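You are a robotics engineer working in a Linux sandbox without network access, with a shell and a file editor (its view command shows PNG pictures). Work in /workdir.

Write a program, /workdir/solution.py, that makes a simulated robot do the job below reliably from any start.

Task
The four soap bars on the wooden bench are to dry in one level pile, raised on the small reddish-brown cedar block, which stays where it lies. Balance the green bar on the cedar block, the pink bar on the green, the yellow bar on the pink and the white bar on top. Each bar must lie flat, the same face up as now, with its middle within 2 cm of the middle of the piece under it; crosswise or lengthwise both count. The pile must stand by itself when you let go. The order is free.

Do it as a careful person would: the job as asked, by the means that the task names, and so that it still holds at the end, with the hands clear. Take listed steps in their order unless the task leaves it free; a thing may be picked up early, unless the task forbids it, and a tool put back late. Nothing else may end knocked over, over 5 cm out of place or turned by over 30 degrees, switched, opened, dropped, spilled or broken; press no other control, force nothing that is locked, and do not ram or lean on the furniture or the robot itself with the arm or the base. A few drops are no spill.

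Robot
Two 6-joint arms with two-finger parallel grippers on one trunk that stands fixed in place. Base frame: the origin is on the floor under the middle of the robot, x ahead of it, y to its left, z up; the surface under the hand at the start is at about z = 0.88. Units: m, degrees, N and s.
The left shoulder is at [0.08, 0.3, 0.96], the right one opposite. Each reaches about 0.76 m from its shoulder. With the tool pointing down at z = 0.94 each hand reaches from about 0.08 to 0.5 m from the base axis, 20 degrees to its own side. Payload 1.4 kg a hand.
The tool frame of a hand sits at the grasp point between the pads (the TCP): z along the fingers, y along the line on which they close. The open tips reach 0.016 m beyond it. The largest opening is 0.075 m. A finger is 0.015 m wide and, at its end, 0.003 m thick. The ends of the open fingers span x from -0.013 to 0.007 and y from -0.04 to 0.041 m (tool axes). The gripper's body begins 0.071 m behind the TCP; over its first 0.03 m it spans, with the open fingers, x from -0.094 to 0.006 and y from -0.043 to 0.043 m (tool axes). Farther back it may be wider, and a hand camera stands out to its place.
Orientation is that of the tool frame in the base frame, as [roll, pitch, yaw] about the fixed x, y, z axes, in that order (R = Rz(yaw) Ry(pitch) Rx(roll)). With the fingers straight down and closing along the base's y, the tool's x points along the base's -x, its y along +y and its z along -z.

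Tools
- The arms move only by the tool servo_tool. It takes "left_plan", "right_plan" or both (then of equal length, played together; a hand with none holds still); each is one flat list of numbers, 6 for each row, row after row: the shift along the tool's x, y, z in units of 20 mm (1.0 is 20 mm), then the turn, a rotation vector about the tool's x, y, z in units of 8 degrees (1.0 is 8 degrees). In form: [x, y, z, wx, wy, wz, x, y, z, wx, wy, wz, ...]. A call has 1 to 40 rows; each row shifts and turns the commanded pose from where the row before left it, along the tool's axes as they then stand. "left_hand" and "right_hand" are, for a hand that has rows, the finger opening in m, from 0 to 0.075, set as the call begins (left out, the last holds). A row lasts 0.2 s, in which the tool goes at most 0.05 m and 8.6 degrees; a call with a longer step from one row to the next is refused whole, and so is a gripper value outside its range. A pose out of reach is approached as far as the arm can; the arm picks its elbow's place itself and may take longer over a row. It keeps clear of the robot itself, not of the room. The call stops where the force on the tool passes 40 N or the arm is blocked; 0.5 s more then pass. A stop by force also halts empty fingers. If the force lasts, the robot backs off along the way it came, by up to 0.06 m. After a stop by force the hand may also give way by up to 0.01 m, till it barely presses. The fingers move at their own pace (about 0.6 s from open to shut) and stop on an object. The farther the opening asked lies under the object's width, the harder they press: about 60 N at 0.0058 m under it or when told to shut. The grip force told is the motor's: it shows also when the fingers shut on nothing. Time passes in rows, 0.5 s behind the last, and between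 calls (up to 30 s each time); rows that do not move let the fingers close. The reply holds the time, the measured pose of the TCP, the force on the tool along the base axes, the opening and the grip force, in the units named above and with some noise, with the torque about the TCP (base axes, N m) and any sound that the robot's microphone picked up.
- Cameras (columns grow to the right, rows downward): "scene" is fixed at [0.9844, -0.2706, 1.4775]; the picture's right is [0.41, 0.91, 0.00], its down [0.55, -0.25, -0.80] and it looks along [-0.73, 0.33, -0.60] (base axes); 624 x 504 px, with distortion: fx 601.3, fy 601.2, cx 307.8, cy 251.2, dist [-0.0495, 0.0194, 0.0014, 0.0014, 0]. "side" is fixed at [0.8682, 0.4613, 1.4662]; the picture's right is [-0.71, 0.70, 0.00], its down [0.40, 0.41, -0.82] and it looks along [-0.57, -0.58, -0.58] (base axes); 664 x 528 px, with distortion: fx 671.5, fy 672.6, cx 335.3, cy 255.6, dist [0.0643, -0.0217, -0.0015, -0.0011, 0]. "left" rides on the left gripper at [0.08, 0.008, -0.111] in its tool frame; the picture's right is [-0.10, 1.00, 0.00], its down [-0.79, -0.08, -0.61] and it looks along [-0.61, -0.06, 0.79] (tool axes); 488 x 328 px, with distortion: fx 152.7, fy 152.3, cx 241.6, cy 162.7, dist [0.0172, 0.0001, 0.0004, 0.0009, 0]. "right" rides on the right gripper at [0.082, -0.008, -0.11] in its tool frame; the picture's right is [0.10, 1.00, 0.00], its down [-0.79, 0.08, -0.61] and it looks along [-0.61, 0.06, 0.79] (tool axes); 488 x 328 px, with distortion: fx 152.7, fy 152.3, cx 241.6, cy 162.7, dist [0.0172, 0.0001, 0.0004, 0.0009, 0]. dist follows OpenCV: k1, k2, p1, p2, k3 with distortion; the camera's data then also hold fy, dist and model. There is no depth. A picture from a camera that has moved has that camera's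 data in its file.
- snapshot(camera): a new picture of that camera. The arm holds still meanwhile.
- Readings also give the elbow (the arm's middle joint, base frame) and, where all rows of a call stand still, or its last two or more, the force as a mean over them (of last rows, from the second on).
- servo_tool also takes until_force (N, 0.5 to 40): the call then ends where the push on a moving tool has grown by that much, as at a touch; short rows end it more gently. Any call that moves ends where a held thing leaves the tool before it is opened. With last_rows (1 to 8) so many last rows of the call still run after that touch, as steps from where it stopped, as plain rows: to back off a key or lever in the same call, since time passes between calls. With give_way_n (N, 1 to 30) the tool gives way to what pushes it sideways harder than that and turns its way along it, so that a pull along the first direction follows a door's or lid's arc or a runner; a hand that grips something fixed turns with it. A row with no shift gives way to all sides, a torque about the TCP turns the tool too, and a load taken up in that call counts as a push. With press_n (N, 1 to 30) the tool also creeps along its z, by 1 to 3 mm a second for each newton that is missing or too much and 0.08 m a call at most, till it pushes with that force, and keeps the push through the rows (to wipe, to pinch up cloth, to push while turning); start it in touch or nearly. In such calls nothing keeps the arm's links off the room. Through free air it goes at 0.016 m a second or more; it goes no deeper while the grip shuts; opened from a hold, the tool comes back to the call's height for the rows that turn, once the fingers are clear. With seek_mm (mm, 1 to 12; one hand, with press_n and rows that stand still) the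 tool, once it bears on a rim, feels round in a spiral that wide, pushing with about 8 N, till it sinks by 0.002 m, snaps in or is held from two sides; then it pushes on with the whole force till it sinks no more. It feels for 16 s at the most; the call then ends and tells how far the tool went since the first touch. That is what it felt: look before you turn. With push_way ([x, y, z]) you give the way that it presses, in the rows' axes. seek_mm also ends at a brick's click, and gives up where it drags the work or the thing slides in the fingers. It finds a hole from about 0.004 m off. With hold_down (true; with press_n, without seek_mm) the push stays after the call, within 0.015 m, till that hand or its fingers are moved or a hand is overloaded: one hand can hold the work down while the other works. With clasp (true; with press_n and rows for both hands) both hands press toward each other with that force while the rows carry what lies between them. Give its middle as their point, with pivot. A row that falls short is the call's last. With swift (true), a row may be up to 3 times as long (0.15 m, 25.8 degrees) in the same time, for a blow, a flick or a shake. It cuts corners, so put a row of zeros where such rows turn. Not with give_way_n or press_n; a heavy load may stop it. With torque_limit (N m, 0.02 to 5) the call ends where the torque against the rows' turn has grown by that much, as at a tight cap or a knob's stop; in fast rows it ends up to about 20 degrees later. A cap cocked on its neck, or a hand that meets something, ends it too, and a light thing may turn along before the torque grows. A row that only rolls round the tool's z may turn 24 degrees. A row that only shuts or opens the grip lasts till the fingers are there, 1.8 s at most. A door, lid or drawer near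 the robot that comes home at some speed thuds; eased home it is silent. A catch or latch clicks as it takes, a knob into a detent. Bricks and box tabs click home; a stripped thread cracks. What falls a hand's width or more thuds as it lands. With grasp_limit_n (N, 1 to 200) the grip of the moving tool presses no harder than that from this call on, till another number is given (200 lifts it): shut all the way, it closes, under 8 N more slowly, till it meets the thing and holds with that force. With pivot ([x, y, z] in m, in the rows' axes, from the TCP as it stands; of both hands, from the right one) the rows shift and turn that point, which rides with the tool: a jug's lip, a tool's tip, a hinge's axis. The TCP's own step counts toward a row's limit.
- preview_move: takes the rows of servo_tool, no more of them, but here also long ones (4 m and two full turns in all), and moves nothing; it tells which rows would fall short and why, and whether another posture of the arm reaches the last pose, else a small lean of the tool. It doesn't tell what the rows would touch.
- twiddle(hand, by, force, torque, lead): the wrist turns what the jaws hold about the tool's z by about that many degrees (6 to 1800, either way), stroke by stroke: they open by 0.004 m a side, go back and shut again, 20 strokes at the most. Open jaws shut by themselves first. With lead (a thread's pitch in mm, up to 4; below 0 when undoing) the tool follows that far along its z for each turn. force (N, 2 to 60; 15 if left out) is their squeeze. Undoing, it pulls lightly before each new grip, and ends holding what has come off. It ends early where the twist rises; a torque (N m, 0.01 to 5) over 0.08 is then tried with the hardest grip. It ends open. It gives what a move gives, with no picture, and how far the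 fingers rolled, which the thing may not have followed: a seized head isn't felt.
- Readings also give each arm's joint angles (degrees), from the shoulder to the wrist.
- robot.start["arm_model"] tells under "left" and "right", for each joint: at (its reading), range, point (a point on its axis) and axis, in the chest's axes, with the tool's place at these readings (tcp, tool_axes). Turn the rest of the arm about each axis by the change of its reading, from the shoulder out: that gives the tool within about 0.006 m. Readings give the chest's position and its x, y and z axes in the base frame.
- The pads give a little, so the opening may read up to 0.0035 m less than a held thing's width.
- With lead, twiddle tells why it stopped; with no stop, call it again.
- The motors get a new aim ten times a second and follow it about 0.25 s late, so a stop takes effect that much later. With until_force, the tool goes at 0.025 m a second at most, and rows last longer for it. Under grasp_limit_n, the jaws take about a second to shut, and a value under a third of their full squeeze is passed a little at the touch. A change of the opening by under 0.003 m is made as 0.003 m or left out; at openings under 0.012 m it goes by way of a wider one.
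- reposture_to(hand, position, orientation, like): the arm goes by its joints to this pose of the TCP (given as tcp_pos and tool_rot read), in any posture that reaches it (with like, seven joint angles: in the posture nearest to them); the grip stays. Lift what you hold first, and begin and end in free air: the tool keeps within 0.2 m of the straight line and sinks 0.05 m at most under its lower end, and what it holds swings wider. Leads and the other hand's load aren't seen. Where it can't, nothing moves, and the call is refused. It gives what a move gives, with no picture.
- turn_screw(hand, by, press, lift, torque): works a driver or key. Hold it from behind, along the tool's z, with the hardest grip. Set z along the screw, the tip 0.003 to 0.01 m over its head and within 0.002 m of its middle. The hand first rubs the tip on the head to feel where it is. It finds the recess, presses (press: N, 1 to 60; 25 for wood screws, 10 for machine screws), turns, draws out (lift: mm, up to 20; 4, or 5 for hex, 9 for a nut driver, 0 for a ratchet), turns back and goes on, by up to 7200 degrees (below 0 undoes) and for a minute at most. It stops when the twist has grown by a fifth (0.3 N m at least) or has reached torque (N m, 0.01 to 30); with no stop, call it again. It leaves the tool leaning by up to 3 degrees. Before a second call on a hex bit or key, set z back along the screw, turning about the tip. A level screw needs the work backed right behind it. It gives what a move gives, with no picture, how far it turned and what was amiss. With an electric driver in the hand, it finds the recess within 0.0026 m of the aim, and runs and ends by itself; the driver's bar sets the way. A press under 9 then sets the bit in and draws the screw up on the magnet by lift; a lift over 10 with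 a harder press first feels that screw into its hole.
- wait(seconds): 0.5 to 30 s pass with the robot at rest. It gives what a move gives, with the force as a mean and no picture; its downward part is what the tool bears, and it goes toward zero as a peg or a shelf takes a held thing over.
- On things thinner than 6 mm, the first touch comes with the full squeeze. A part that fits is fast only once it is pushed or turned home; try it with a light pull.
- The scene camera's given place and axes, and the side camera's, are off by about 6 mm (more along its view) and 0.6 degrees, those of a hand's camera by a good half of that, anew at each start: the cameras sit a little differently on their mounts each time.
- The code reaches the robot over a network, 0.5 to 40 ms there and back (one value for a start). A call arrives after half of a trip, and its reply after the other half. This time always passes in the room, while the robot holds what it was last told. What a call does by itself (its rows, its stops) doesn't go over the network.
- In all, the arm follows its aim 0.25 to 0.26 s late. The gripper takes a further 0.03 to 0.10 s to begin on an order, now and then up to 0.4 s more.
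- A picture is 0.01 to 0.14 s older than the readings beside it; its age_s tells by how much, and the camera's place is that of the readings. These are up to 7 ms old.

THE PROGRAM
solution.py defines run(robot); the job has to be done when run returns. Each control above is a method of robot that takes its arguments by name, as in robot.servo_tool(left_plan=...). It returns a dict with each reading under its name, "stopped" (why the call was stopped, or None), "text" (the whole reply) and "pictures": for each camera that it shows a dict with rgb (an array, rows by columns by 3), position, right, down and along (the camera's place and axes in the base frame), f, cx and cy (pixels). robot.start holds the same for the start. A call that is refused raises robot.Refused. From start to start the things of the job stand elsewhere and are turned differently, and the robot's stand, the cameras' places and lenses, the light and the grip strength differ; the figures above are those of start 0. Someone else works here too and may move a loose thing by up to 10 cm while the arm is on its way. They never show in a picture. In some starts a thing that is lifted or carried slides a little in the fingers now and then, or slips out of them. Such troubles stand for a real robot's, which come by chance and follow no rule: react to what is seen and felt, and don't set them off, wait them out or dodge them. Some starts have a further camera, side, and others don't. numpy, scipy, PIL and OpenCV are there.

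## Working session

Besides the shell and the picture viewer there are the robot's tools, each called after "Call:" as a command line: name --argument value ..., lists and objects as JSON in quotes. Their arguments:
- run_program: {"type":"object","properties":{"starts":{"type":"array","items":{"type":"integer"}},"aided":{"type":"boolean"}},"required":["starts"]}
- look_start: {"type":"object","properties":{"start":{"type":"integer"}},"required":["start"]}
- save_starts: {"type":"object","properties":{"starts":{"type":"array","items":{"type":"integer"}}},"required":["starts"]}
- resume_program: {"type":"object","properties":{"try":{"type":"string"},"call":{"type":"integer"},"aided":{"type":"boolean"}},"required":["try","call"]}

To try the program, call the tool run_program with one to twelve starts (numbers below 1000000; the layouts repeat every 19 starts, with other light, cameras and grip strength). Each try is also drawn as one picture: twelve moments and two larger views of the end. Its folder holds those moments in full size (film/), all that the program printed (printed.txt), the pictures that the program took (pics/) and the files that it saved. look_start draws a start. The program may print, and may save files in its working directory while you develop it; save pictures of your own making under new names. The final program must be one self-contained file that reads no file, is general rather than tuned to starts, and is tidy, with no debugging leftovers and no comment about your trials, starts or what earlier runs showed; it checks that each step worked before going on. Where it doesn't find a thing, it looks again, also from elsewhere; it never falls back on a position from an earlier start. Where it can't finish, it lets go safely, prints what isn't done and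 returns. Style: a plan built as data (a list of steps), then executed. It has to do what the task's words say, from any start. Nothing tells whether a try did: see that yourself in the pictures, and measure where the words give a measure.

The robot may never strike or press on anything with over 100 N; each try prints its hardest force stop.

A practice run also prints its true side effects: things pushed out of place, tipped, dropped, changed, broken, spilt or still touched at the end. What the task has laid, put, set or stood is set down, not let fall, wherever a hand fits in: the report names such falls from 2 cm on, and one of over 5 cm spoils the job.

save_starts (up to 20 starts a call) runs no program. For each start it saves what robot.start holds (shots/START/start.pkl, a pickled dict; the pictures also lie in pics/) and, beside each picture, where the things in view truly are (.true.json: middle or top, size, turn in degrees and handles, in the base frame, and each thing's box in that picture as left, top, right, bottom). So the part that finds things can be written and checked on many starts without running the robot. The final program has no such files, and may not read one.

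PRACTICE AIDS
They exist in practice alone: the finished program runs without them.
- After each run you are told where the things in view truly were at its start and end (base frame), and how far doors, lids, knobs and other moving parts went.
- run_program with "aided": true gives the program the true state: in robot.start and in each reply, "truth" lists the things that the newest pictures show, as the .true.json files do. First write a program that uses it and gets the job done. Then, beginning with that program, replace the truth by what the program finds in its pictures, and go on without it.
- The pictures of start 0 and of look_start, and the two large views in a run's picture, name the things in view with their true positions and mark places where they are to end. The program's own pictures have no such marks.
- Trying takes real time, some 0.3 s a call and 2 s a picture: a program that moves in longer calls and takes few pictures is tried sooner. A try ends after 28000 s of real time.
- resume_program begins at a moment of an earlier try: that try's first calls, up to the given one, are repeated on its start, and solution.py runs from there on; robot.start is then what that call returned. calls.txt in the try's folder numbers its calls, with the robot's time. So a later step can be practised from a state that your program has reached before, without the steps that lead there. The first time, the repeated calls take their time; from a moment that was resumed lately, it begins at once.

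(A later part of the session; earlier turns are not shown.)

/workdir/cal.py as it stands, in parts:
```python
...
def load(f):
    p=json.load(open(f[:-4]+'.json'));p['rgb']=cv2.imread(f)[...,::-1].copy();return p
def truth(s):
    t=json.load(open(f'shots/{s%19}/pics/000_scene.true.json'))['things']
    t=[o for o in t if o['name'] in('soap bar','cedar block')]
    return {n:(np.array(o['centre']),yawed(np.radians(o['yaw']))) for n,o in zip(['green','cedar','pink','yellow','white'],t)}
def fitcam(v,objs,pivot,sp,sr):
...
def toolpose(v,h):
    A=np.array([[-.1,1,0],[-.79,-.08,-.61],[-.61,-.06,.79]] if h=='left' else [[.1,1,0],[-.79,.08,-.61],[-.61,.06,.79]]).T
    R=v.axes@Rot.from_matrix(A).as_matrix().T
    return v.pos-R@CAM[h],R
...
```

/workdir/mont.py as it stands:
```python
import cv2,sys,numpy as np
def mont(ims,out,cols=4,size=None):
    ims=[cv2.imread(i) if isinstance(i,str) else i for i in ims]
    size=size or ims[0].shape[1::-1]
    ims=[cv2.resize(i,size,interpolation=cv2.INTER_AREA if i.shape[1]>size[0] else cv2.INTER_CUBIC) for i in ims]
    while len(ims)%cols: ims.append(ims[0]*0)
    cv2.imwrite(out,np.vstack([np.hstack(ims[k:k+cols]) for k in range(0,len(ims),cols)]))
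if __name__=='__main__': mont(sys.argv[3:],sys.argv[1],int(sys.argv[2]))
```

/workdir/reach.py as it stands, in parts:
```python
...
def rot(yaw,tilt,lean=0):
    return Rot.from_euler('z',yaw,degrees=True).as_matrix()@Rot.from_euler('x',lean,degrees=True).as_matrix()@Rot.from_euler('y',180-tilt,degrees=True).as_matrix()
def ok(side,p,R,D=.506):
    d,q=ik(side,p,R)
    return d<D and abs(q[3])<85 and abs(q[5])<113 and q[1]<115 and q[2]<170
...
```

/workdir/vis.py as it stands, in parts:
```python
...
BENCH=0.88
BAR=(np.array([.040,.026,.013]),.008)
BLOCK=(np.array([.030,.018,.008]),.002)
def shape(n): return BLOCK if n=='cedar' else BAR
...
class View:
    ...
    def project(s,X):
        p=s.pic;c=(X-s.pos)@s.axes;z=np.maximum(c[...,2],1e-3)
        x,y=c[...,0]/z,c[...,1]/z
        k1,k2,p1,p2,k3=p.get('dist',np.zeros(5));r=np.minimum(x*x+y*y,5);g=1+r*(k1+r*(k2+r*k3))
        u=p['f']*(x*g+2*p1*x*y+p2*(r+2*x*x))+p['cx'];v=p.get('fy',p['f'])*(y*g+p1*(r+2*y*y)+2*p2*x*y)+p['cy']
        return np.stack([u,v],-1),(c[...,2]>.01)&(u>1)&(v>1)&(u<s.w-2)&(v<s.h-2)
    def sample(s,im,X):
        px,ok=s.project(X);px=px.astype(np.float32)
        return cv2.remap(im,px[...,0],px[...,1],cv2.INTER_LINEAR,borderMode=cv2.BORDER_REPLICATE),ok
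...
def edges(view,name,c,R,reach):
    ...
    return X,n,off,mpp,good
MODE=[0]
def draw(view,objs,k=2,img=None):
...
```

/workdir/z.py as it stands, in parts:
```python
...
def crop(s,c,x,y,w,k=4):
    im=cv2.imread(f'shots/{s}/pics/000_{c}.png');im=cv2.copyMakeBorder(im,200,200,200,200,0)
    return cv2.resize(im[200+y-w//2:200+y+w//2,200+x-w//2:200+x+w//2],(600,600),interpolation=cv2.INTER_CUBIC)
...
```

View /workdir/m.png

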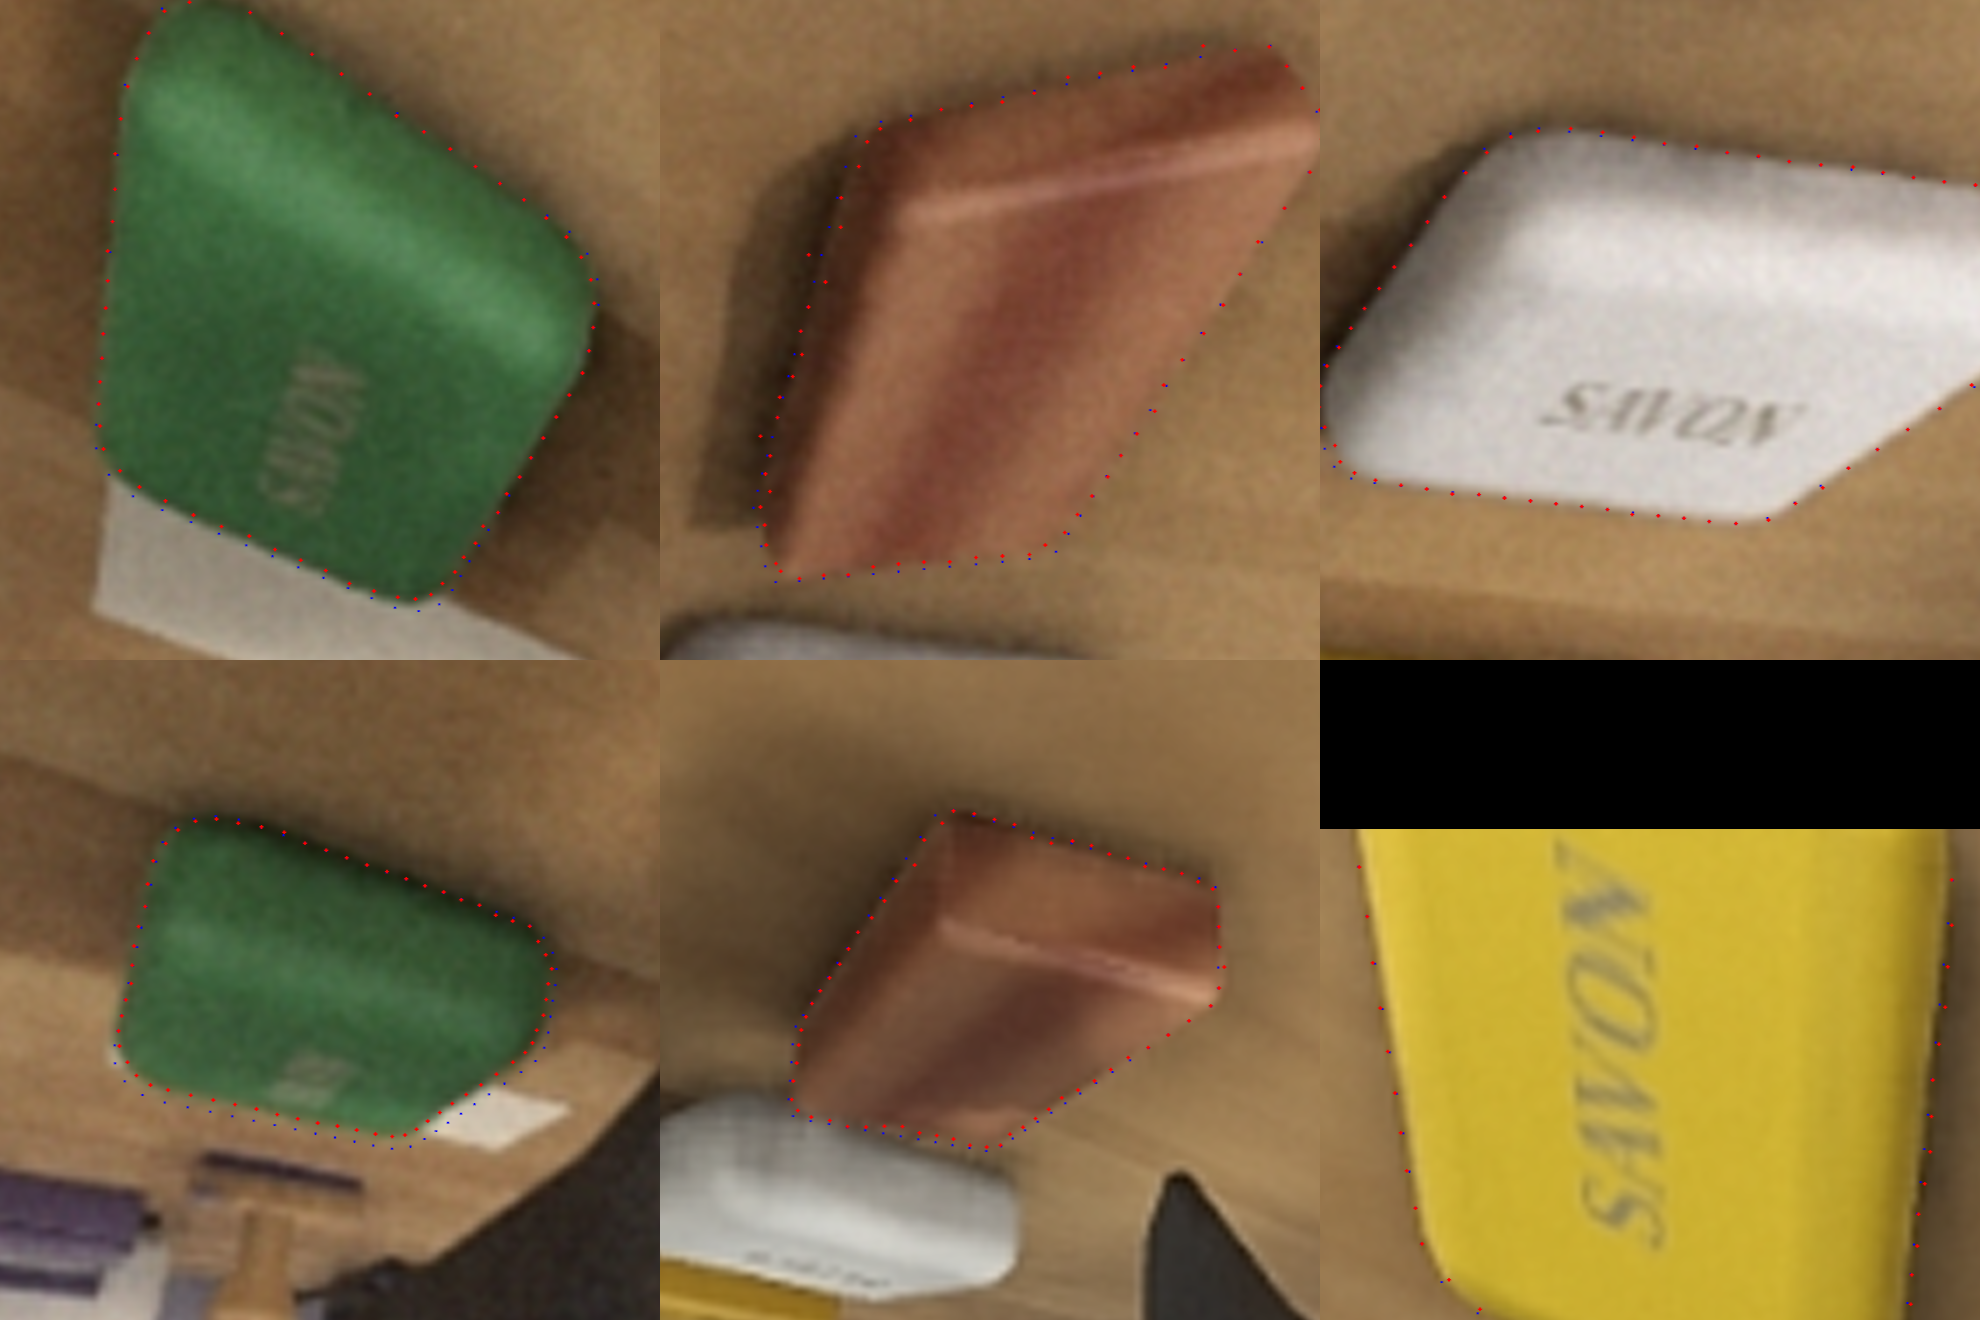

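```bash
cd /workdir; cat > c3.py <<'E'
from cal import *
import copy
files=[(s,f) for s in(0,19,38) for f in sorted(glob.glob(f'runs/003_start{s}/pics/*_right.png')) if '/000_' not in f]
files+=[(s,f'shots/{s}/pics/000_{c}.png') for s in range(19) for c in('scene','side')]
V=[]
for s,f in files:
    v=View(load(f));hand='right' in f
    piv=toolpose(v,'right')[0] if hand else v.pos
    fitcam(v,truth(s),piv,.01,.1 if hand else .02);V.append((s,v,hand))
def study(tag):
  for hand in(True,False):
    rows=[];Js=[]
    for s,v,h in V:
        if h!=hand: continue
        J=[];r=[];Z=[]
        for ci,(name,(c,R)) in enumerate(truth(s).items()):
            if not v.project(c)[1]: continue
            X,n,off,mpp,g=edges(v,name,c,R,2)
            F,_=v.sample(v.feat,X[:,None]+n[:,None]*(mpp[:,None]*(off[:,None]+np.array([-1.5,1.5])))[...,None])
            dl=F[:,1,2]-F[:,0,2]
            dr=(1-np.abs(n@R).sum(1))/mpp*1e-3
            z=np.c_[dl,dr*(name!='cedar'),dr*(name=='cedar'),np.eye(5)[[ci]*len(dl)]]
            g&=abs(off)<1.6
            J.append((-np.c_[n,np.cross(X-v.pos,n)]/mpp[:,None])[g]);r.append(off[g]);Z.append(z[g])
        J=np.vstack(J);Y=np.c_[np.concatenate(r),np.vstack(Z)]
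        rows.append(Y-J@np.linalg.lstsq(J,Y,rcond=None)[0])
    Y=np.vstack(rows);b=np.linalg.lstsq(Y[:,1:],Y[:,0],rcond=None)[0]
    print(tag,hand,len(Y),'rms %.3f -> %.3f'%(Y[:,0].std(),(Y[:,0]-Y[:,1:]@b).std()),'dl,dRbar,dRblk,g,c,p,y,w',[round(float(x),2) for x in b])
vis.MODE[0]=0;study('grad')
vis.MODE[0]=1;study('alpha')
for s,v,h in V: v.im=cv2.GaussianBlur((v.rgb.astype(np.float32)/255)**2.2,(0,0),.5)*255
study('alpha lin')
E
python3 c3.py
```

```text
grad True 5891 rms 0.515 -> 0.376 dl,dRbar,dRblk,g,c,p,y,w [-0.73, 1.7, 1.44, -0.17, 0.04, -0.08, 0.67, 0.05]
grad False 11059 rms 0.552 -> 0.423 dl,dRbar,dRblk,g,c,p,y,w [-0.86, 1.49, 0.28, -0.18, -0.25, 0.08, 0.27, -0.16]
alpha True 5874 rms 0.488 -> 0.407 dl,dRbar,dRblk,g,c,p,y,w [0.29, 1.66, 1.18, -0.12, -0.09, -0.06, 0.24, 0.06]
alpha False 11285 rms 0.443 -> 0.377 dl,dRbar,dRblk,g,c,p,y,w [0.0, 1.39, -0.23, -0.16, -0.3, -0.11, -0.12, -0.1]
alpha lin True 5812 rms 0.499 -> 0.401 dl,dRbar,dRblk,g,c,p,y,w [0.52, 1.59, 0.94, -0.1, -0.17, -0.05, 0.18, 0.03]
alpha lin False 11154 rms 0.455 -> 0.385 dl,dRbar,dRblk,g,c,p,y,w [0.2, 1.25, -0.48, -0.15, -0.4, -0.16, -0.16, -0.14]
```

```bash
cd /workdir; sed -i 's/.013\]),.008)/.013]),.010)/; s/.008\]),.002)/.008]),.003)/; s/^MODE=\[0\]/MODE=[1]/' vis.py; python3 c3.py; python3 cal.py 1 | cut -c1-150 | awk 'NR<=33'
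```

```text
grad True 6149 rms 0.494 -> 0.358 dl,dRbar,dRblk,g,c,p,y,w [-0.82, -0.17, 0.54, -0.18, 0.04, -0.05, 0.63, 0.0]
grad False 11189 rms 0.539 -> 0.417 dl,dRbar,dRblk,g,c,p,y,w [-0.85, -0.23, -0.49, -0.15, -0.22, 0.16, 0.17, -0.09]
alpha True 6091 rms 0.421 -> 0.405 dl,dRbar,dRblk,g,c,p,y,w [0.27, -0.06, 0.42, -0.11, -0.05, -0.09, 0.33, 0.11]
alpha False 11376 rms 0.386 -> 0.381 dl,dRbar,dRblk,g,c,p,y,w [0.03, -0.42, -1.03, -0.14, -0.3, -0.07, -0.1, -0.06]
alpha lin True 6058 rms 0.424 -> 0.397 dl,dRbar,dRblk,g,c,p,y,w [0.51, -0.06, 0.27, -0.07, -0.12, -0.11, 0.28, 0.1]
alpha lin False 11294 rms 0.406 -> 0.393 dl,dRbar,dRblk,g,c,p,y,w [0.2, -0.44, -1.11, -0.09, -0.36, -0.1, -0.14, -0.08]
0 005_right [ 3.9 -0.1  8.8] [1.2 3.3 0.8] tool [-3.9 -0.  -8.8] [-1.2  3.3 -0.7] g19/0.06 c55/-0.1 p30/-0.12 y64/0.07 w41/-0.13
0 007_right [ 4.2 -2.   8.2] [0.8 3.3 0.8] tool [-4.2 -1.9 -8.2] [-0.8  3.3 -0.7] g45/-0.07 c50/-0.26 y64/0.11 w34/0.02
0 009_right [ 1.7 -4.7  5.2] [0.  3.5 1.1] tool [-0.9 -5.  -5.2] [-1.4  3.3 -0.9] g64/-0.02 c29/-0.27 p55/-0.13 y46/0.11 w36/0.12
0 012_right [-1.2 -2.9  2.4] [-0.8  3.6  1.9] tool [ 0.1 -2.9 -2.7] [-0.1  3.6 -2. ] g64/0.03 c57/-0.3 w64/0.06
0 014_right [-1.7 -3.1  0.3] [-0.9  3.8  1.7] tool [ 1.3 -3.1 -1.2] [-0.1  3.8 -1.9] g64/-0.0 w64/0.03
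0 016_right [-0.3 -5.8  1.2] [-1.2  3.9  1.7] tool [-0.3 -5.8 -1.2] [ 0.3  3.9 -2.1] g64/-0.08 c54/-0.16 w59/0.05
0 019_right [ 0.8 -8.9 -0.9] [-1.6  3.2  1.8] tool [ 4.1 -7.7 -1.8] [-1.4  3.5 -1.2] g64/0.08 c52/-0.27 p58/-0.22 w64/0.06
0 021_right [-0.  -9.4 -2.5] [-1.8  3.1  2.1] tool [ 5.6 -7.7 -2. ] [-1.6  3.6 -1.3] g64/-0.06 c46/-0.04 p62/0.01 w48/0.18
0 025_right [-1.6 -7.3 -1.3] [-2.1  3.   2.1] tool [ 4.8 -5.1 -2.9] [-1.5  3.7 -1.5] g64/-0.02 c42/0.04 p54/-0.0 w56/0.13
0 027_right [ 0.9 -5.6  6. ] [0.1 3.6 0.8] tool [ 5.6 -0.9 -6.1] [-3.7 -0.1 -0.8] g64/0.01 c29/-0.01 w36/0.08
0 /031_left [ 2.2  5.7 -3.6] [3.  0.7 2.8] tool [-5.7 -2.2  3.7] [-0.7 -3.1 -2.8] p64/0.02
19 005_right [ 4.8 -3.4 -3.1] [1.7 3.4 0.8] tool [-4.8 -3.4  3.2] [-1.7  3.4 -0.8] g28/-0.09 c60/-0.11 y63/0.1 w36/-0.03
19 007_right [ 5.3 -5.3 -4.7] [1.4 3.3 0.8] tool [-5.2 -5.3  4.7] [-1.4  3.3 -0.8] g52/0.03 c57/-0.33 y64/0.07 w31/0.05
19 009_right [ 4.9 -6.  -7.3] [0.4 3.6 1.3] tool [-1.3 -7.4  7.6] [-1.8  3.3 -1. ] g64/0.1 c37/-0.51 p63/-0.18 y42/0.19 w40/0.02
19 012_right [ 5.2 -5.7 -8.1] [-0.3  3.9  2.3] tool [-1.3 -5.8  9.5] [-0.7  3.9 -2.1] g64/0.09 c58/-0.22 w64/0.04
19 014_right [  5.5  -5.8 -10.3] [-0.2  3.7  2.2] tool [ 0.5 -5.9 11.6] [-0.9  3.7 -1.9] g64/0.04 w64/0.05
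19 016_right [ 6.9 -8.8 -9.2] [-0.7  4.1  2.1] tool [-1.5 -8.8 11.5] [-0.4  4.1 -2.2] g64/0.02 c64/-0.12 w59/0.0
19 019_right [  8.1  -6.8 -10.6] [-1.2  3.4  2.1] tool [  3.9 -10.2  10.3] [-2.   3.5 -1.1] g64/0.07 c46/-0.25 p56/-0.3 w64/-0.0
19 021_right [  8.4  -6.3 -11.3] [-1.6  3.1  2.4] tool [  5.5 -10.   10.3] [-2.   3.5 -1.4] g64/0.09 c52/0.06 p62/0.13 w46/0.08
19 025_right [ 6.7 -3.5 -9.7] [-1.8  3.3  2.6] tool [ 4.4 -6.7  9.3] [-2.2  3.7 -1.6] g64/0.03 c49/-0.1 p52/-0.01 w52/-0.02
19 027_right [ 1.8 -5.  -5.6] [0.2 4.6 1.1] tool [ 5.1 -1.8  5.6] [-4.6 -0.2 -1. ] g64/0.01 c35/-0.06 w38/-0.03
19 /031_left [-0.8  0.9 -2.5] [1.9 0.4 3. ] tool [-0.9  0.8  2.5] [-0.4 -1.9 -3. ] p64/-0.02
38 005_right [ 2.8 -4.3 -2.3] [1.4 3.3 0.3] tool [-2.7 -4.3  2.3] [-1.4  3.3 -0.3] g24/-0.12 c57/-0.06 y64/0.13 w40/-0.12
38 007_right [ 2.7 -6.4 -3.2] [0.9 3.4 0.3] tool [-2.6 -6.5  3.1] [-0.9  3.4 -0.3] g49/-0.1 c57/-0.11 y64/0.13 w34/0.04
38 009_right [ 2.6 -8.1 -5.8] [0.3 3.7 0.7] tool [ 1.2 -8.5  5.7] [-1.6  3.4 -0.5] g64/-0.13 c32/-0.44 p58/-0.06 y44/0.16 w37/0.09
38 012_right [ 2.3 -6.9 -7.7] [-0.6  3.7  1.6] tool [ 1.2 -7.   7.9] [-0.2  3.7 -1.6] g64/-0.03 c51/-0.22 w64/0.1
38 014_right [ 2.8 -7.1 -9.3] [-0.6  4.   1.4] tool [ 2.2 -7.2  9.4] [-0.2  4.  -1.5] g64/0.0 w64/0.08
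38 016_right [  3.9 -10.   -9. ] [-0.9  4.   1.4] tool [  1.  -10.    9.7] [ 0.1  4.  -1.6] g64/-0.13 c58/-0.12 w52/0.0
38 019_right [  6.3  -9.5 -10.3] [-1.3  3.4  1.6] tool [  6.1 -11.4   8.2] [-1.6  3.5 -0.7] g64/-0.01 c49/-0.1 p51/-0.16 w64/0.12
38 021_right [  6.2  -8.7 -11.4] [-1.6  3.3  1.8] tool [  7.8 -10.7   8.2] [-1.7  3.6 -0.9] g64/-0.04 c57/-0.05 p64/0.06 w48/0.13
38 025_right [  5.2  -6.9 -10.5] [-1.7  3.1  2.1] tool [ 7.2 -8.6  7.6] [-1.8  3.5 -1.2] g64/-0.12 c45/0.13 p61/0.07 w54/0.2
38 027_right [ 1.6 -7.5 -5.2] [-0.1  4.2  0.5] tool [ 7.6 -1.7  5.1] [-4.2  0.1 -0.4] g64/-0.03 c32/0.16 w37/0.04
38 /031_left [ 0.1  7.3 -2.8] [2.5 0.  2.8] tool [-7.3 -0.1  2.8] [-0.1 -2.5 -2.8] p64/0.01
```

```bash
cd /workdir; cat > c4.py <<'E'
from cal import *
import pickle
ims=[]
for s,h in[(0,'right'),(1,'right'),(2,'right'),(7,'right'),(0,'left'),(1,'left'),(2,'left'),(7,'left'),(8,'left')]:
    d=pickle.load(open(f'shots/{s}/start.pkl','rb'));v=View.__new__(View);p=d['pictures'][h]
    v.pic=p;v.pos=p['position'];v.axes=np.array([p['right'],p['down'],p['along']]).T;v.h,v.w=328,488
    R=Rot.from_euler('xyz',d[h+'_tool_rot'],degrees=True).as_matrix();t=np.array(d[h+'_tcp_pos'])
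    print(s,h,np.round(R.T@(v.pos-t)*1e3,1),p['f'],p['cx'],p['cy'],p['dist'].tolist(),d[h+'_width'])
    k=5;im=cv2.resize(p['rgb'][...,::-1],None,fx=k,fy=k,interpolation=cv2.INTER_CUBIC)
    im=(255*(im/255.)**.7).astype(np.uint8)
    for P in[(0,0,0)]+[(x,y,z) for x in(-.013,.007) for y in(-.0375,.0375) for z in(.016,0)]:
        q=v.project(t+R@P)[0];cv2.circle(im,tuple(int(x) for x in (q+.5)*k),3,(0,0,255),-1)
    ims.append(im[120*k:200*k,178*k:308*k])
mont(ims,'m.png',3)
E
python3 c4.py
```

```text
0 right [  82.1   -9.1 -108.4] 152.7 241.6 162.7 [0.0172, 0.0001, 0.0004, 0.0009, 0.0] 0.0749
1 right [  80.4   -8.7 -109.6] 152.7 241.6 162.7 [0.0172, 0.0001, 0.0004, 0.0009, 0.0] 0.075
2 right [  79.8   -7.4 -110. ] 152.7 241.6 162.7 [0.0172, 0.0001, 0.0004, 0.0009, 0.0] 0.075
7 right [  79.6   -8.3 -109.5] 152.7 241.6 162.7 [0.0172, 0.0001, 0.0004, 0.0009, 0.0] 0.0749
0 left [  80.2    8.6 -109.7] 152.7 241.6 162.7 [0.0172, 0.0001, 0.0004, 0.0009, 0.0] 0.0749
1 left [  80.2    8.  -110. ] 152.7 241.6 162.7 [0.0172, 0.0001, 0.0004, 0.0009, 0.0] 0.075
2 left [  80.6    8.  -110.1] 152.7 241.6 162.7 [0.0172, 0.0001, 0.0004, 0.0009, 0.0] 0.075
7 left [  80.7    8.1 -109.9] 152.7 241.6 162.7 [0.0172, 0.0001, 0.0004, 0.0009, 0.0] 0.0749
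8 left [  80.7    7.7 -109.7] 152.7 241.6 162.7 [0.0172, 0.0001, 0.0004, 0.0009, 0.0] 0.0749
```

View /workdir/m.png

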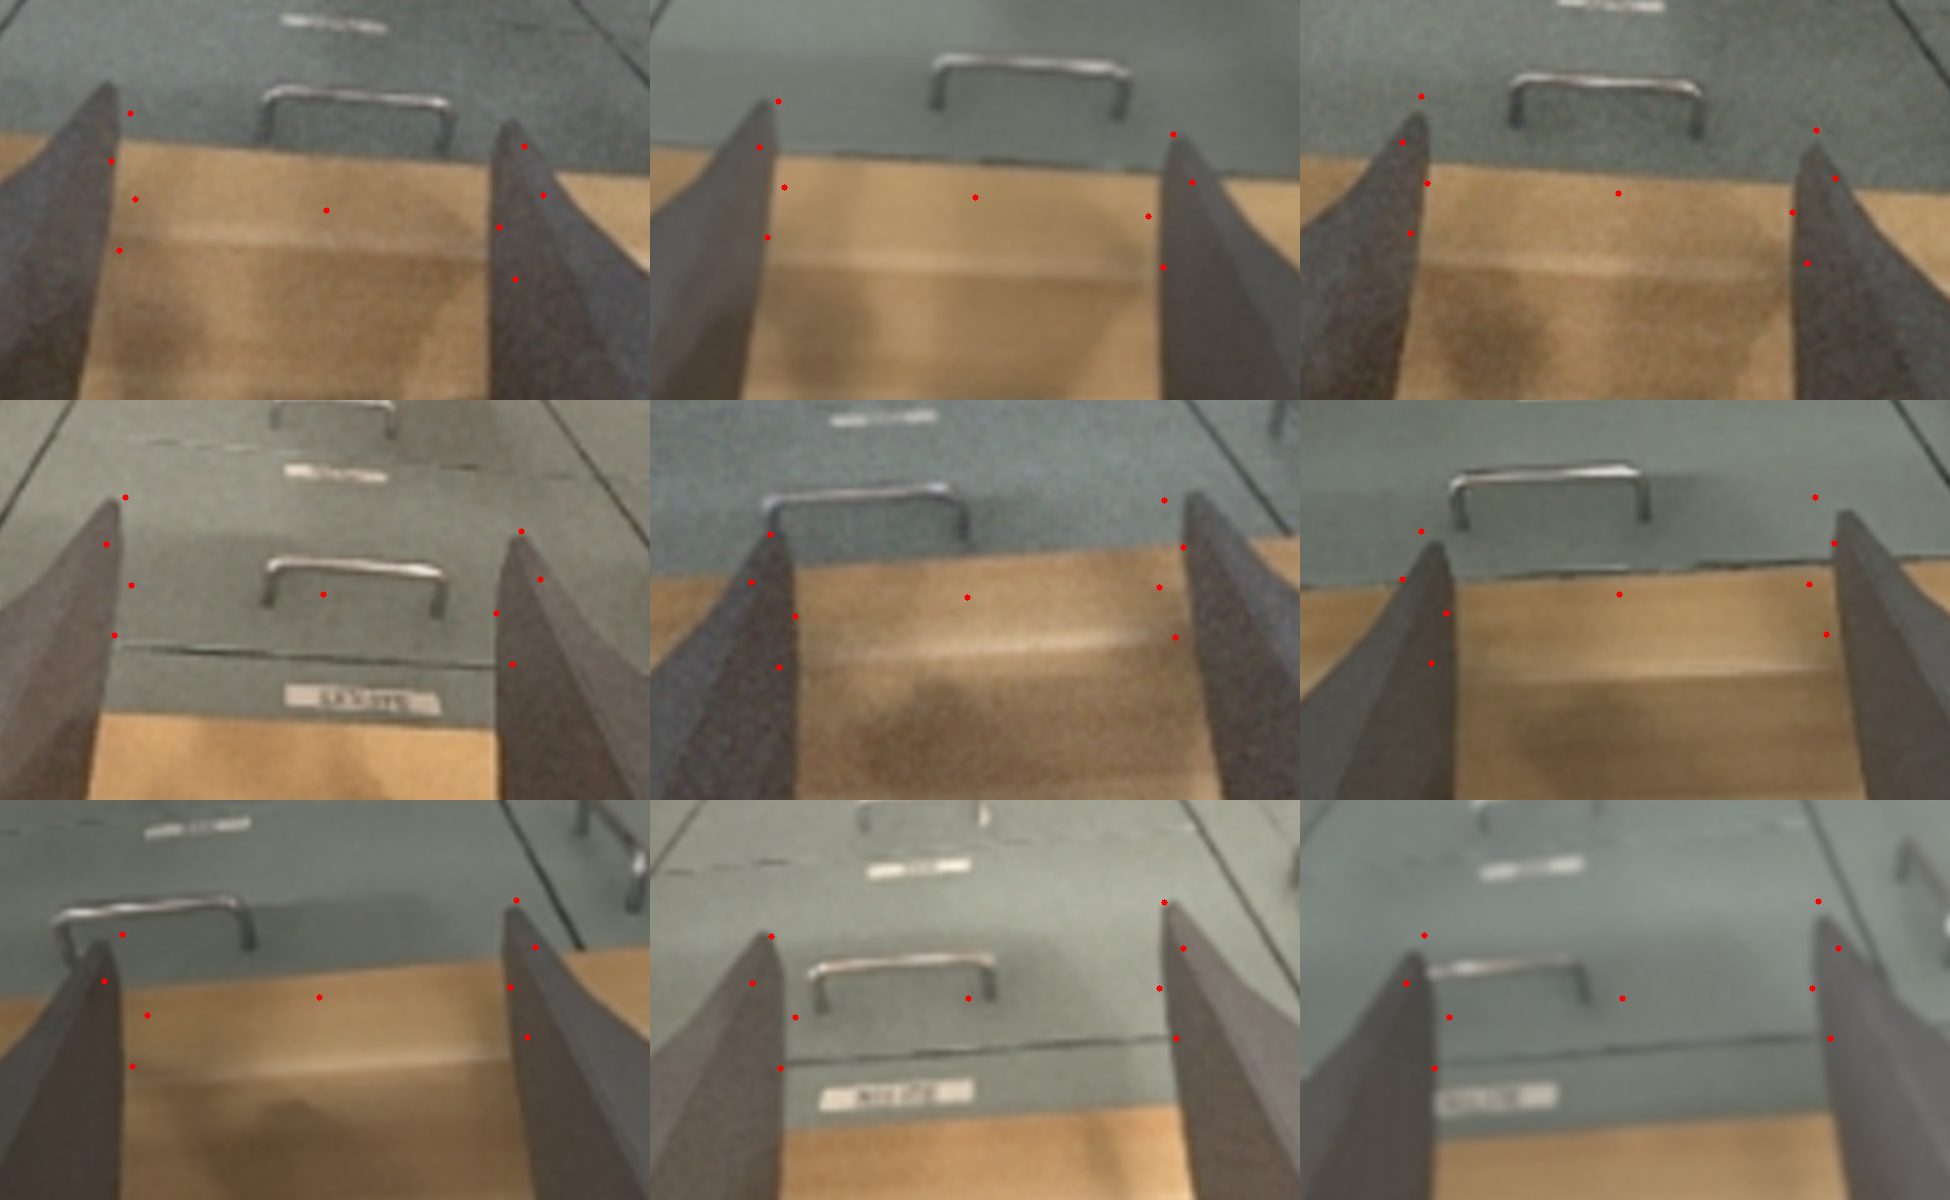

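```bash
cd /workdir; cat > arm.py <<'E'
import numpy as np
from scipy.spatial.transform import Rotation as Rot
UPPER,FORE,CRANK,LINK=.264,np.hypot(.245,.06),np.arctan2(.06,.245),.074
WRIST=np.array([-.044,0,-.1663])
def rx(a): c,s=np.cos(a),np.sin(a);return np.array([[1,0,0],[0,c,-s],[0,s,c]])
def ry(a): c,s=np.cos(a),np.sin(a);return np.array([[c,0,s],[0,1,0],[-s,0,c]])
def rz(a): c,s=np.cos(a),np.sin(a);return np.array([[c,-s,0],[s,c,0],[0,0,1]])
def foot(h): return np.array([.06,.3 if h=='left' else -.3,.96])
def fk(h,q):
    A=rz(q[0]);B=A@ry(q[1]+q[2]+q[3]);R=B@rx(q[4])@rz(q[5])
    W=foot(h)+A@([.02,0,0]+UPPER*ry(q[1])[:,2]+FORE*ry(q[1]+q[2]-CRANK)[:,2])+LINK*B[:,2]
    return W-R@WRIST,R
def ik(h,p,R):
    W=p+R@WRIST-foot(h);a=np.arctan2(W[1],W[0]);M=rz(-a)@R
    side=np.arcsin(-M[1,2]);pitch=np.arctan2(M[0,2],M[2,2])%(2*np.pi);roll=np.arctan2(M[1,0],M[1,1])
    x,z=np.hypot(W[0],W[1])-.02-LINK*np.sin(pitch),W[2]-LINK*np.cos(pitch)
    el=np.arccos(np.clip((x*x+z*z-UPPER**2-FORE**2)/(2*UPPER*FORE),-1,1))
    sh=np.arctan2(x,z)-np.arctan2(FORE*np.sin(el),UPPER+FORE*np.cos(el))
    return np.array([a,sh,el+CRANK,pitch-sh-el-CRANK,side,roll])
def jac(h,q):
    p,R=fk(h,q);J=[]
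    for d in np.eye(6)*1e-5:
        p1,R1=fk(h,q+d);J.append(np.r_[p1-p,Rot.from_matrix(R1@R.T).as_rotvec()]/1e-5)
    return np.array(J).T
E
cat > c5.py <<'E'
from cal import *
from arm import *
import pickle
l=pickle.load(open('runs/002_start0/log.pkl','rb'))
for h,_,r in l[3:14:2]:
    p,R=np.array(r[h+'_tcp_pos']),Rot.from_euler('xyz',r[h+'_tool_rot'],degrees=True).as_matrix()
    q=ik(h,p,R);print(h,np.degrees(q),r[h+'_joint angles'],np.abs(fk(h,q)[0]-p).max()<1e-9)
for grav in(0,1):
 for s in(0,19,38):
    A=[];y=[]
    for f in sorted(glob.glob(f'runs/003_start{s}/pics/*_right.png'))[1:]:
        v=View(load(f));p,R=toolpose(v,'right');dp,dr,sd,st=fitcam(v,truth(s),p,.02,.1)
        q=ik('right',p,R);J=jac('right',q)
        G=J[:,1:3]*np.array([np.hypot(*(p-foot('right'))[:2])-.4,np.sin(q[1]+q[2]-CRANK)])*grav
        A.append(np.c_[J,np.r_[R,np.zeros((3,3))],G]/np.array([.001]*3+[.005]*3)[:,None]);y.append(np.r_[dp/.001,dr/.005])
    A=np.vstack(A);y=np.concatenate(y);x=np.linalg.lstsq(np.r_[A,np.diag([20]*6+[200]*3+[10]*2)],np.r_[y,np.zeros(11)],rcond=None)[0]
    e=(y-A@x).reshape(-1,6)*[1,1,1,.29,.29,.29]
    print(s,np.degrees(x[:6]),x[6:9]*1e3,np.degrees(x[9:]),'res',e.std(0),abs(e).max(0))
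E
python3 c5.py
```

```text
right [10.7 34.4 59.3 85.6 -0.4 10.4] [10.7, 34.4, 0.0, 59.3, 85.6, 89.7, 10.4] True
right [27.8 34.6 57.9 77.1  1.1  8.4] [27.8, 34.6, 0.0, 57.8, 77.1, 91.0, 8.3] True
right [24.6 48.7 41.  62.  11.9 21.7] [24.6, 48.7, 0.0, 41.0, 62.0, 101.9, 21.6] True
right [33.3 34.7 61.1 53.7 -0.5 -1.1] [33.3, 34.6, 0.0, 61.1, 53.7, 89.5, -1.1] True
right [ 40.9  48.9  33.9  84.5  -3.  -38. ] [40.9, 48.8, 0.0, 34.0, 84.4, 87.0, -38.0] True
left [  0.6  28.5  70.7  80.5   0.  -89.3] [-0.6, 28.6, 0.0, 70.7, 80.6, 90.0, 89.3] True
0 [-1.9  3.3 -3.2  3.  -2.3 -2.8] [ -2.3   5.5 -14.7] [0. 0.] res [0.8 2.  1.8 0.2 0.4 0.2] [2.  4.6 3.4 0.3 0.7 0.4]
19 [-2.1  3.1 -2.8  2.8 -2.9 -3.1] [-3.6  3.5 -2.5] [0. 0.] res [0.7 1.9 1.8 0.2 0.4 0.2] [1.5 4.6 3.4 0.4 0.8 0.5]
38 [-2.1  2.9 -2.5  2.8 -2.6 -2.6] [-2.2  2.8 -3.7] [0. 0.] res [0.6 1.9 1.7 0.2 0.3 0.2] [1.5 4.5 3.3 0.4 0.6 0.6]
0 [-1.9  3.6  0.6  3.1 -2.3 -2.8] [ -1.5   5.6 -15. ] [-1.6 -4.3] res [0.8 1.9 1.6 0.2 0.4 0.2] [2.  4.6 3.  0.3 0.7 0.4]
19 [-2.1  3.3 -0.2  2.9 -3.  -3.1] [-3.2  3.5 -2.7] [-1.1 -2.9] res [0.7 1.9 1.7 0.2 0.5 0.2] [1.8 4.6 3.2 0.4 0.8 0.5]
38 [-2.1  3.3  0.1  2.9 -2.6 -2.6] [-1.4  3.  -4.2] [-1.7 -3. ] res [0.6 1.8 1.5 0.2 0.4 0.2] [1.6 4.4 3.  0.4 0.6 0.6]
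```

```bash
cd /workdir; cat > reach2.py <<'E'
from reach import *
def best(x,y,byaw,lim):
    for lean,skew in lim:
      for side in(1,-1):
        for fl in(0,180):
          for sk in(-skew,skew):
            for le in(-lean,lean):
              for tilt in range(-20,46,5):
                yaw=byaw+fl;p=np.array([x,y,.897])-.015*np.sign(tilt+.1)*np.array([np.cos(np.radians(yaw)),np.sin(np.radians(yaw)),0])
                if ok(side,p,rot(yaw+sk,tilt,le),.511): return f'{lean}/{skew}'
    return '-'
lim=[(0,0),(5,0),(5,5),(8,8),(10,10),(10,15),(12,20),(15,25)]
for x in(.54,.56,.58,.6,.62,.64,.66):
    print(x,' '.join('%6s'%best(x,y,90,lim) for y in np.arange(0,.41,.05)))
print()
for x in(.58,.62,.66,.7):
    print(x,' '.join('%6s'%best(x,y,0,lim) for y in np.arange(0,.41,.05)))
E
python3 reach2.py
```

```text
0.54    0/0    0/0    0/0    0/0    0/0    0/0    0/0    0/0    0/0
0.56    5/0    0/0    0/0    0/0    0/0    5/0    5/0    5/0    0/0
0.58    5/5    5/0    5/0    5/0    5/0    5/0    5/5    5/0    5/0
0.6    8/8    8/8    5/5    5/5    8/8    8/8  10/10    8/8    8/8
0.62  10/15  10/10    8/8    8/8  10/10  10/10  10/15  10/10  10/10
0.64  15/25  12/20  10/15  10/15  10/15  12/20  12/20  12/20  10/15
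0.66      -  15/25  12/20  12/20  12/20  15/25  15/25  15/25  12/20

0.58    0/0    0/0    0/0    0/0    0/0    0/0    0/0    0/0    0/0
0.62    0/0    0/0    0/0    0/0    0/0    0/0    0/0    0/0    0/0
0.66      -    0/0    0/0    0/0    0/0    0/0    0/0    0/0    0/0
0.7      -      -  15/25    0/0    0/0    0/0    0/0    0/0    0/0
```

```bash
cd /workdir; cat > c6.py <<'E'
from arm import *
import pickle
np.set_printoptions(precision=2,suppress=True,linewidth=200)
l=pickle.load(open('runs/002_start0/log.pkl','rb'));prev={}
for h,c,r in l[1:11]:
    p,R=np.array(r[h+'_tcp_pos']),Rot.from_euler('xyz',r[h+'_tool_rot'],degrees=True).as_matrix()
    q=np.degrees(ik(h,p,R));qc=np.degrees(ik(h,*c))
    print(h,'move',np.round(qc-prev.get(h,qc)),'err',q-qc);prev[h]=qc
E
python3 c6.py; cat > tips.py <<'E'
from cal import *
import pickle
def tips(v,guess):
    grey=v.im.mean(2);out=[]
    for u0,v0 in guess:
        u0,v0=int(u0),int(v0)
        W=grey[v0-12:v0+22,u0-16:u0+17]
        bg=np.median(W[:4]);fg=np.percentile(W[-8:],15)
        big=cv2.resize(W,None,fx=4,fy=4,interpolation=cv2.INTER_LINEAR)
        n,lab=cv2.connectedComponents((big<(bg+fg)/2).astype(np.uint8))
        k=np.bincount(lab[-20:][lab[-20:]>0]).argmax()
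        ys,xs=np.nonzero(lab==k);top=ys.min()
        out.append([(xs[ys<top+10].mean()+.5)/4-.5+u0-16,top/4-.5+v0-12])
    return np.array(out)
for s in(0,19,38):
  for f in sorted(glob.glob(f'runs/003_start{s}/pics/*_right.png'))[1:7]:
    v=View(load(f));p,R=toolpose(v,'right')
    g=v.project(p+np.array([[.006,-.0385,.015],[.006,.0385,.015]])@R.T)[0]
    t=tips(v,g);print(s,g.ravel(),t.ravel(),np.linalg.norm(g[0]-g[1]).round(1),np.linalg.norm(t[0]-t[1]).round(1))
E
python3 tips.py
```

```text
right move [0. 0. 0. 0. 0. 0.] err [-0.02  0.24  0.3  -0.34 -0.2  -0.22]
left move [0. 0. 0. 0. 0. 0.] err [ 0.09  0.09  0.54 -0.13 -0.3   0.19]
right move [ 11.  31. -37.   6.   0.  11.] err [-0.25 -1.17  1.52 -1.04 -0.38 -0.55]
right move [  0.  -1.  11. -10.   0.   0.] err [-0.23  0.18  0.27 -0.1  -0.37 -0.53]
right move [ 17.   1. -12.   1.   1.  -3.] err [-0.31 -1.38  1.66 -0.83 -0.35  0.37]
right move [ -1.   2.  -2. -13.  10.  17.] err [ 0.2  -1.35  1.33 -0.53 -0.24 -0.2 ]
right move [ -2.  11. -13.  -3.   1.  -3.] err [ 0.21 -0.47 -0.13  0.05  0.01  0.24]
right move [  3. -17.  33. -16.   1.   3.] err [-0.23  0.87 -0.53  0.49 -0.16 -0.37]
right move [  6.   3. -14.   8. -14. -26.] err [-0.3  -0.75  0.7  -0.46  0.19  0.18]
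right move [  1. -28.  48. -35.   1.   1.] err [-0.39  0.48 -0.22  0.35  0.1  -0.21]
0 [201.3 142.5 281.7 149.5] [199.2 129.5 280.  143.8] 80.7 82.0
0 [201.3 142.5 281.7 149.5] [199.  135.  279.8 144. ] 80.7 81.3
0 [201.3 142.5 281.7 149.5] [198.9 135.8 279.9 144.5] 80.7 81.5
0 [201.3 142.5 281.7 149.5] [198.8 136.  279.8 143.8] 80.7 81.4
0 [201.3 142.5 281.7 149.5] [198.7 135.8 279.9 143.8] 80.7 81.6
0 [201.3 142.5 281.7 149.5] [199.1 135.5 282.8 142.8] 80.7 84.0
19 [201.3 142.5 281.7 149.5] [197.5 129.5 285.  146. ] 80.7 89.1
19 [201.3 142.5 281.7 149.5] [197.9 135.5 285.  146.5] 80.7 87.8
19 [201.3 142.5 281.7 149.5] [198.4 138.5 285.2 146.2] 80.7 87.2
19 [201.3 142.5 281.7 149.5] [198.2 138.8 285.1 146.2] 80.7 87.2
19 [201.3 142.5 281.7 149.5] [198.2 138.5 288.6 146. ] 80.7 90.7
19 [201.3 142.5 281.7 149.5] [198.4 138.2 290.3 144. ] 80.7 92.1
38 [201.3 142.5 281.7 149.5] [199.  129.5 284.7 147.2] 80.7 87.5
38 [201.3 142.5 281.7 149.5] [192.1 136.  284.7 147.5] 80.7 93.2
38 [201.3 142.5 281.7 149.5] [198.9 139.8 284.7 148. ] 80.7 86.2
38 [201.3 142.5 281.7 149.5] [198.7 140.2 284.7 147.8] 80.7 86.3
38 [201.3 142.5 281.7 149.5] [198.6 140.  284.7 147.2] 80.7 86.4
38 [201.3 142.5 281.7 149.5] [197.6 137.5 284.4 146.8] 80.7 87.2
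```

```bash
cd /workdir; cat > tips2.py <<'E'
from cal import *
import pickle
from scipy.optimize import least_squares
class TV(View):
    def __init__(v,p,h):
        v.pic=p;v.h,v.w=328,488;v.rgb=p['rgb']
        v.im=cv2.GaussianBlur(p['rgb'].astype(np.float32),(0,0),.7)
        sg=1 if h=='left' else -1
        al=np.array([-.08,-.008*sg,.104]);al/=np.linalg.norm(al)
        A=np.array([[-.1,1,0],[-.79,-.08,-.61],[-.61,-.06,.79]] if h=='left' else [[.1,1,0],[-.79,.08,-.61],[-.61,.06,.79]]).T
        v.axes=Rot.from_matrix(A).as_matrix();v.pos=np.array([.08,.008*sg,-.11])
    def ray(v,px):
        p=v.pic;K=np.array([[p['f'],0,p['cx']],[0,p['fy'],p['cy']],[0,0,1]])
        n=cv2.undistortPoints(np.array(px,float).reshape(-1,1,2),K,np.array(p['dist'],float))[:,0]
        return np.c_[n,np.ones(len(n))]@v.axes.T
def tips(v,guess):
    grey=v.im.mean(2);out=[]
    for u0,v0 in guess:
        u0,v0=int(u0),int(v0)
        W=grey[v0-12:v0+12,u0-14:u0+15]
        bg=np.median(W[:4]);fg=np.percentile(W[-3:],8)
        big=cv2.resize(W,None,fx=4,fy=4,interpolation=cv2.INTER_LINEAR)
        n,lab=cv2.connectedComponents((big<(bg+fg)/2).astype(np.uint8))
        k=np.bincount(lab[-8:][lab[-8:]>0]).argmax()
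        ys,xs=np.nonzero(lab==k);top=ys.min()
        out.append([(xs[ys<top+10].mean()+.5)/4-.5+u0-14,top/4-.5+v0-12])
    return np.array(out)
if __name__=='__main__':
  TIP=np.array([[.006,-.0385,.015],[.006,.0385,.015]]);M=[]
  for s in range(19):
    d=pickle.load(open(f'shots/{s}/start.pkl','rb'))
    for h in('left','right'):
        v=TV(d['pictures'][h],h);t=tips(v,v.project(TIP)[0])
        r=least_squares(lambda x:(v.project(TIP-x*1e-3)[0]-t).ravel(),np.zeros(3))
        if r.cost<.5: M.append(r.x@v.axes)
  M=np.array(M);print(len(M),np.median(M,0),M.mean(0),M.std(0),np.sort(M[:,2]))
  # outline of a clean picture
  for s,f in((0,'009'),(19,'009'),(38,'012')):
    v=TV(load(f'runs/003_start{s}/pics/{f}_right.png'),'right');t=tips(v,v.project(TIP)[0])
    x=least_squares(lambda x:(v.project(TIP-x*1e-3)[0]-t).ravel(),np.zeros(3)).x-v.axes@np.median(M,0)
    v.pos=v.pos+x*1e-3;g=v.im.mean(2);print(s,x@v.axes)
    for (u0,v0),sg in zip(t,(-1,1)):
        o=[];I=[]
        for dv in(2,5,10,15,20,30,45,60):
            row=g[int(v0+dv)];uu=int(u0+sg*dv*.2);th=(row[uu]+g[int(v0-6),int(u0)])/2
            e=[]
            for dr in(sg,-sg):
                k=uu
                while row[k]<th and abs(k-uu)<100:k+=dr
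                e.append(k-dr*(row[k]-th)/(row[k]-row[k-dr]))
            r=v.ray([[e[0],int(v0+dv)],[e[1],int(v0+dv)]])
            o.append((v.pos+r[0]*(.006-v.pos[0])/r[0,0])[1:]*1e3);I.append((v.pos+r[1]*(sg*.0375-v.pos[1])/r[1,1])[[0,2]]*1e3)
        r=v.ray([[u0,v0]])[0]
        print('  tip',(v.pos+r*(.006-v.pos[0])/r[0])[1:]*1e3,'outer yz',*o);print('     inner xz',*I)
E
python3 tips2.py
```

```text
28 [ 0.3 -0.1  1. ] [ 0.2 -0.1  0.8] [1.7 2.2 4. ] [-6.8 -6.8 -6.5 -3.1 -3.  -2.7 -2.4 -1.8 -1.4 -0.2 -0.2 -0.   0.   0.5  1.5  1.5  1.6  2.3  2.5  3.2  3.4  4.   4.5  5.2  6.4  6.5  7.   7.6]
0 [ 1.9  4.1 -1.2]
  tip [-39.4  16.9] outer yz [-40.9  13.6] [-41.5   7.9] [-43.   -1.1] [-44.2  -9.1] [-47.7 -16.7] [-53.9 -29.8] [-59.  -45.3] [-62.3 -57.4]
     inner xz [ 3.2 19.4] [ 0.7 18. ] [-5.3 18.5] [-10.3  17. ] [-13.6  12.8] [-57.4  51.4] [-118.2   84.1] [-29.2 -25.7]
  tip [38.1 13.3] outer yz [39.5 10.8] [40.6  5.7] [41.5 -2.3] [42.8 -9.6] [ 44.8 -16.2] [ 49.7 -27.7] [ 55.5 -42.1] [ 60.3 -54. ]
     inner xz [ 2.7 15.9] [-1.2 16.4] [-6.3 15. ] [-9.7 11. ] [-13.6   7.8] [-20.9   0.8] [-26.3 -14.4] [-36.1 -24.1]
19 [-0.4  0.5  8.4]
  tip [-39.1  15.7] outer yz [-40.3  12.4] [-41.2   7.1] [-42.4  -0.9] [-43.6  -8.1] [-45.7 -14.8] [-50.9 -26.7] [-56.1 -40.9] [-62.5 -52.2]
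     inner xz [ 4.1 16.2] [ 0.7 16.7] [-4.6 16.7] [-8.4 14. ] [-12.3  11.4] [-38.8  28.6] [-27.   -6.5] [-29.2 -21.7]
  tip [38.4 14.5] outer yz [42.6 12.6] [41.5  7.6] [42.3  0.1] [43.5 -6.6] [ 44.8 -12.8] [ 49.3 -23.5] [ 55.1 -36.9] [ 60.2 -48. ]
     inner xz [ 1.8 18.4] [-1.6 18.4] [-7.6 18.6] [-12.   16.4] [-19.3  17.5] [-27.   10.9] [-26.6  -9.6] [-34.7 -19.9]
38 [-0.3 -0.7  7.2]
  tip [-39.1  15.3] outer yz [-40.4  11.6] [-41.5   6.4] [-42.6  -1.5] [-43.9  -8.6] [-46.1 -15.3] [-51. -27.] [-56.6 -41.1] [-63.2 -52.4]
     inner xz [ 3.4 16.6] [ 0.2 16.6] [-4.2 14.9] [-7.8 12. ] [-12.    9.9] [-43.7  32.7] [-24.9  -9.6] [-32.  -20.4]
  tip [38.5 14.8] outer yz [38.9 12.8] [39.7  8. ] [40.8  0.6] [42.  -6.1] [ 43.2 -12.3] [ 42.7 -23.7] [ 42.5 -37.7] [ 41.7 -49.1]
     inner xz [ 5.1 14. ] [ 1.4 14.6] [-4.2 14.4] [-7.2 10.4] [-10.7   7.2] [-19.4   2.8] [-26.2  -9.9] [-32.2 -21.8]
```

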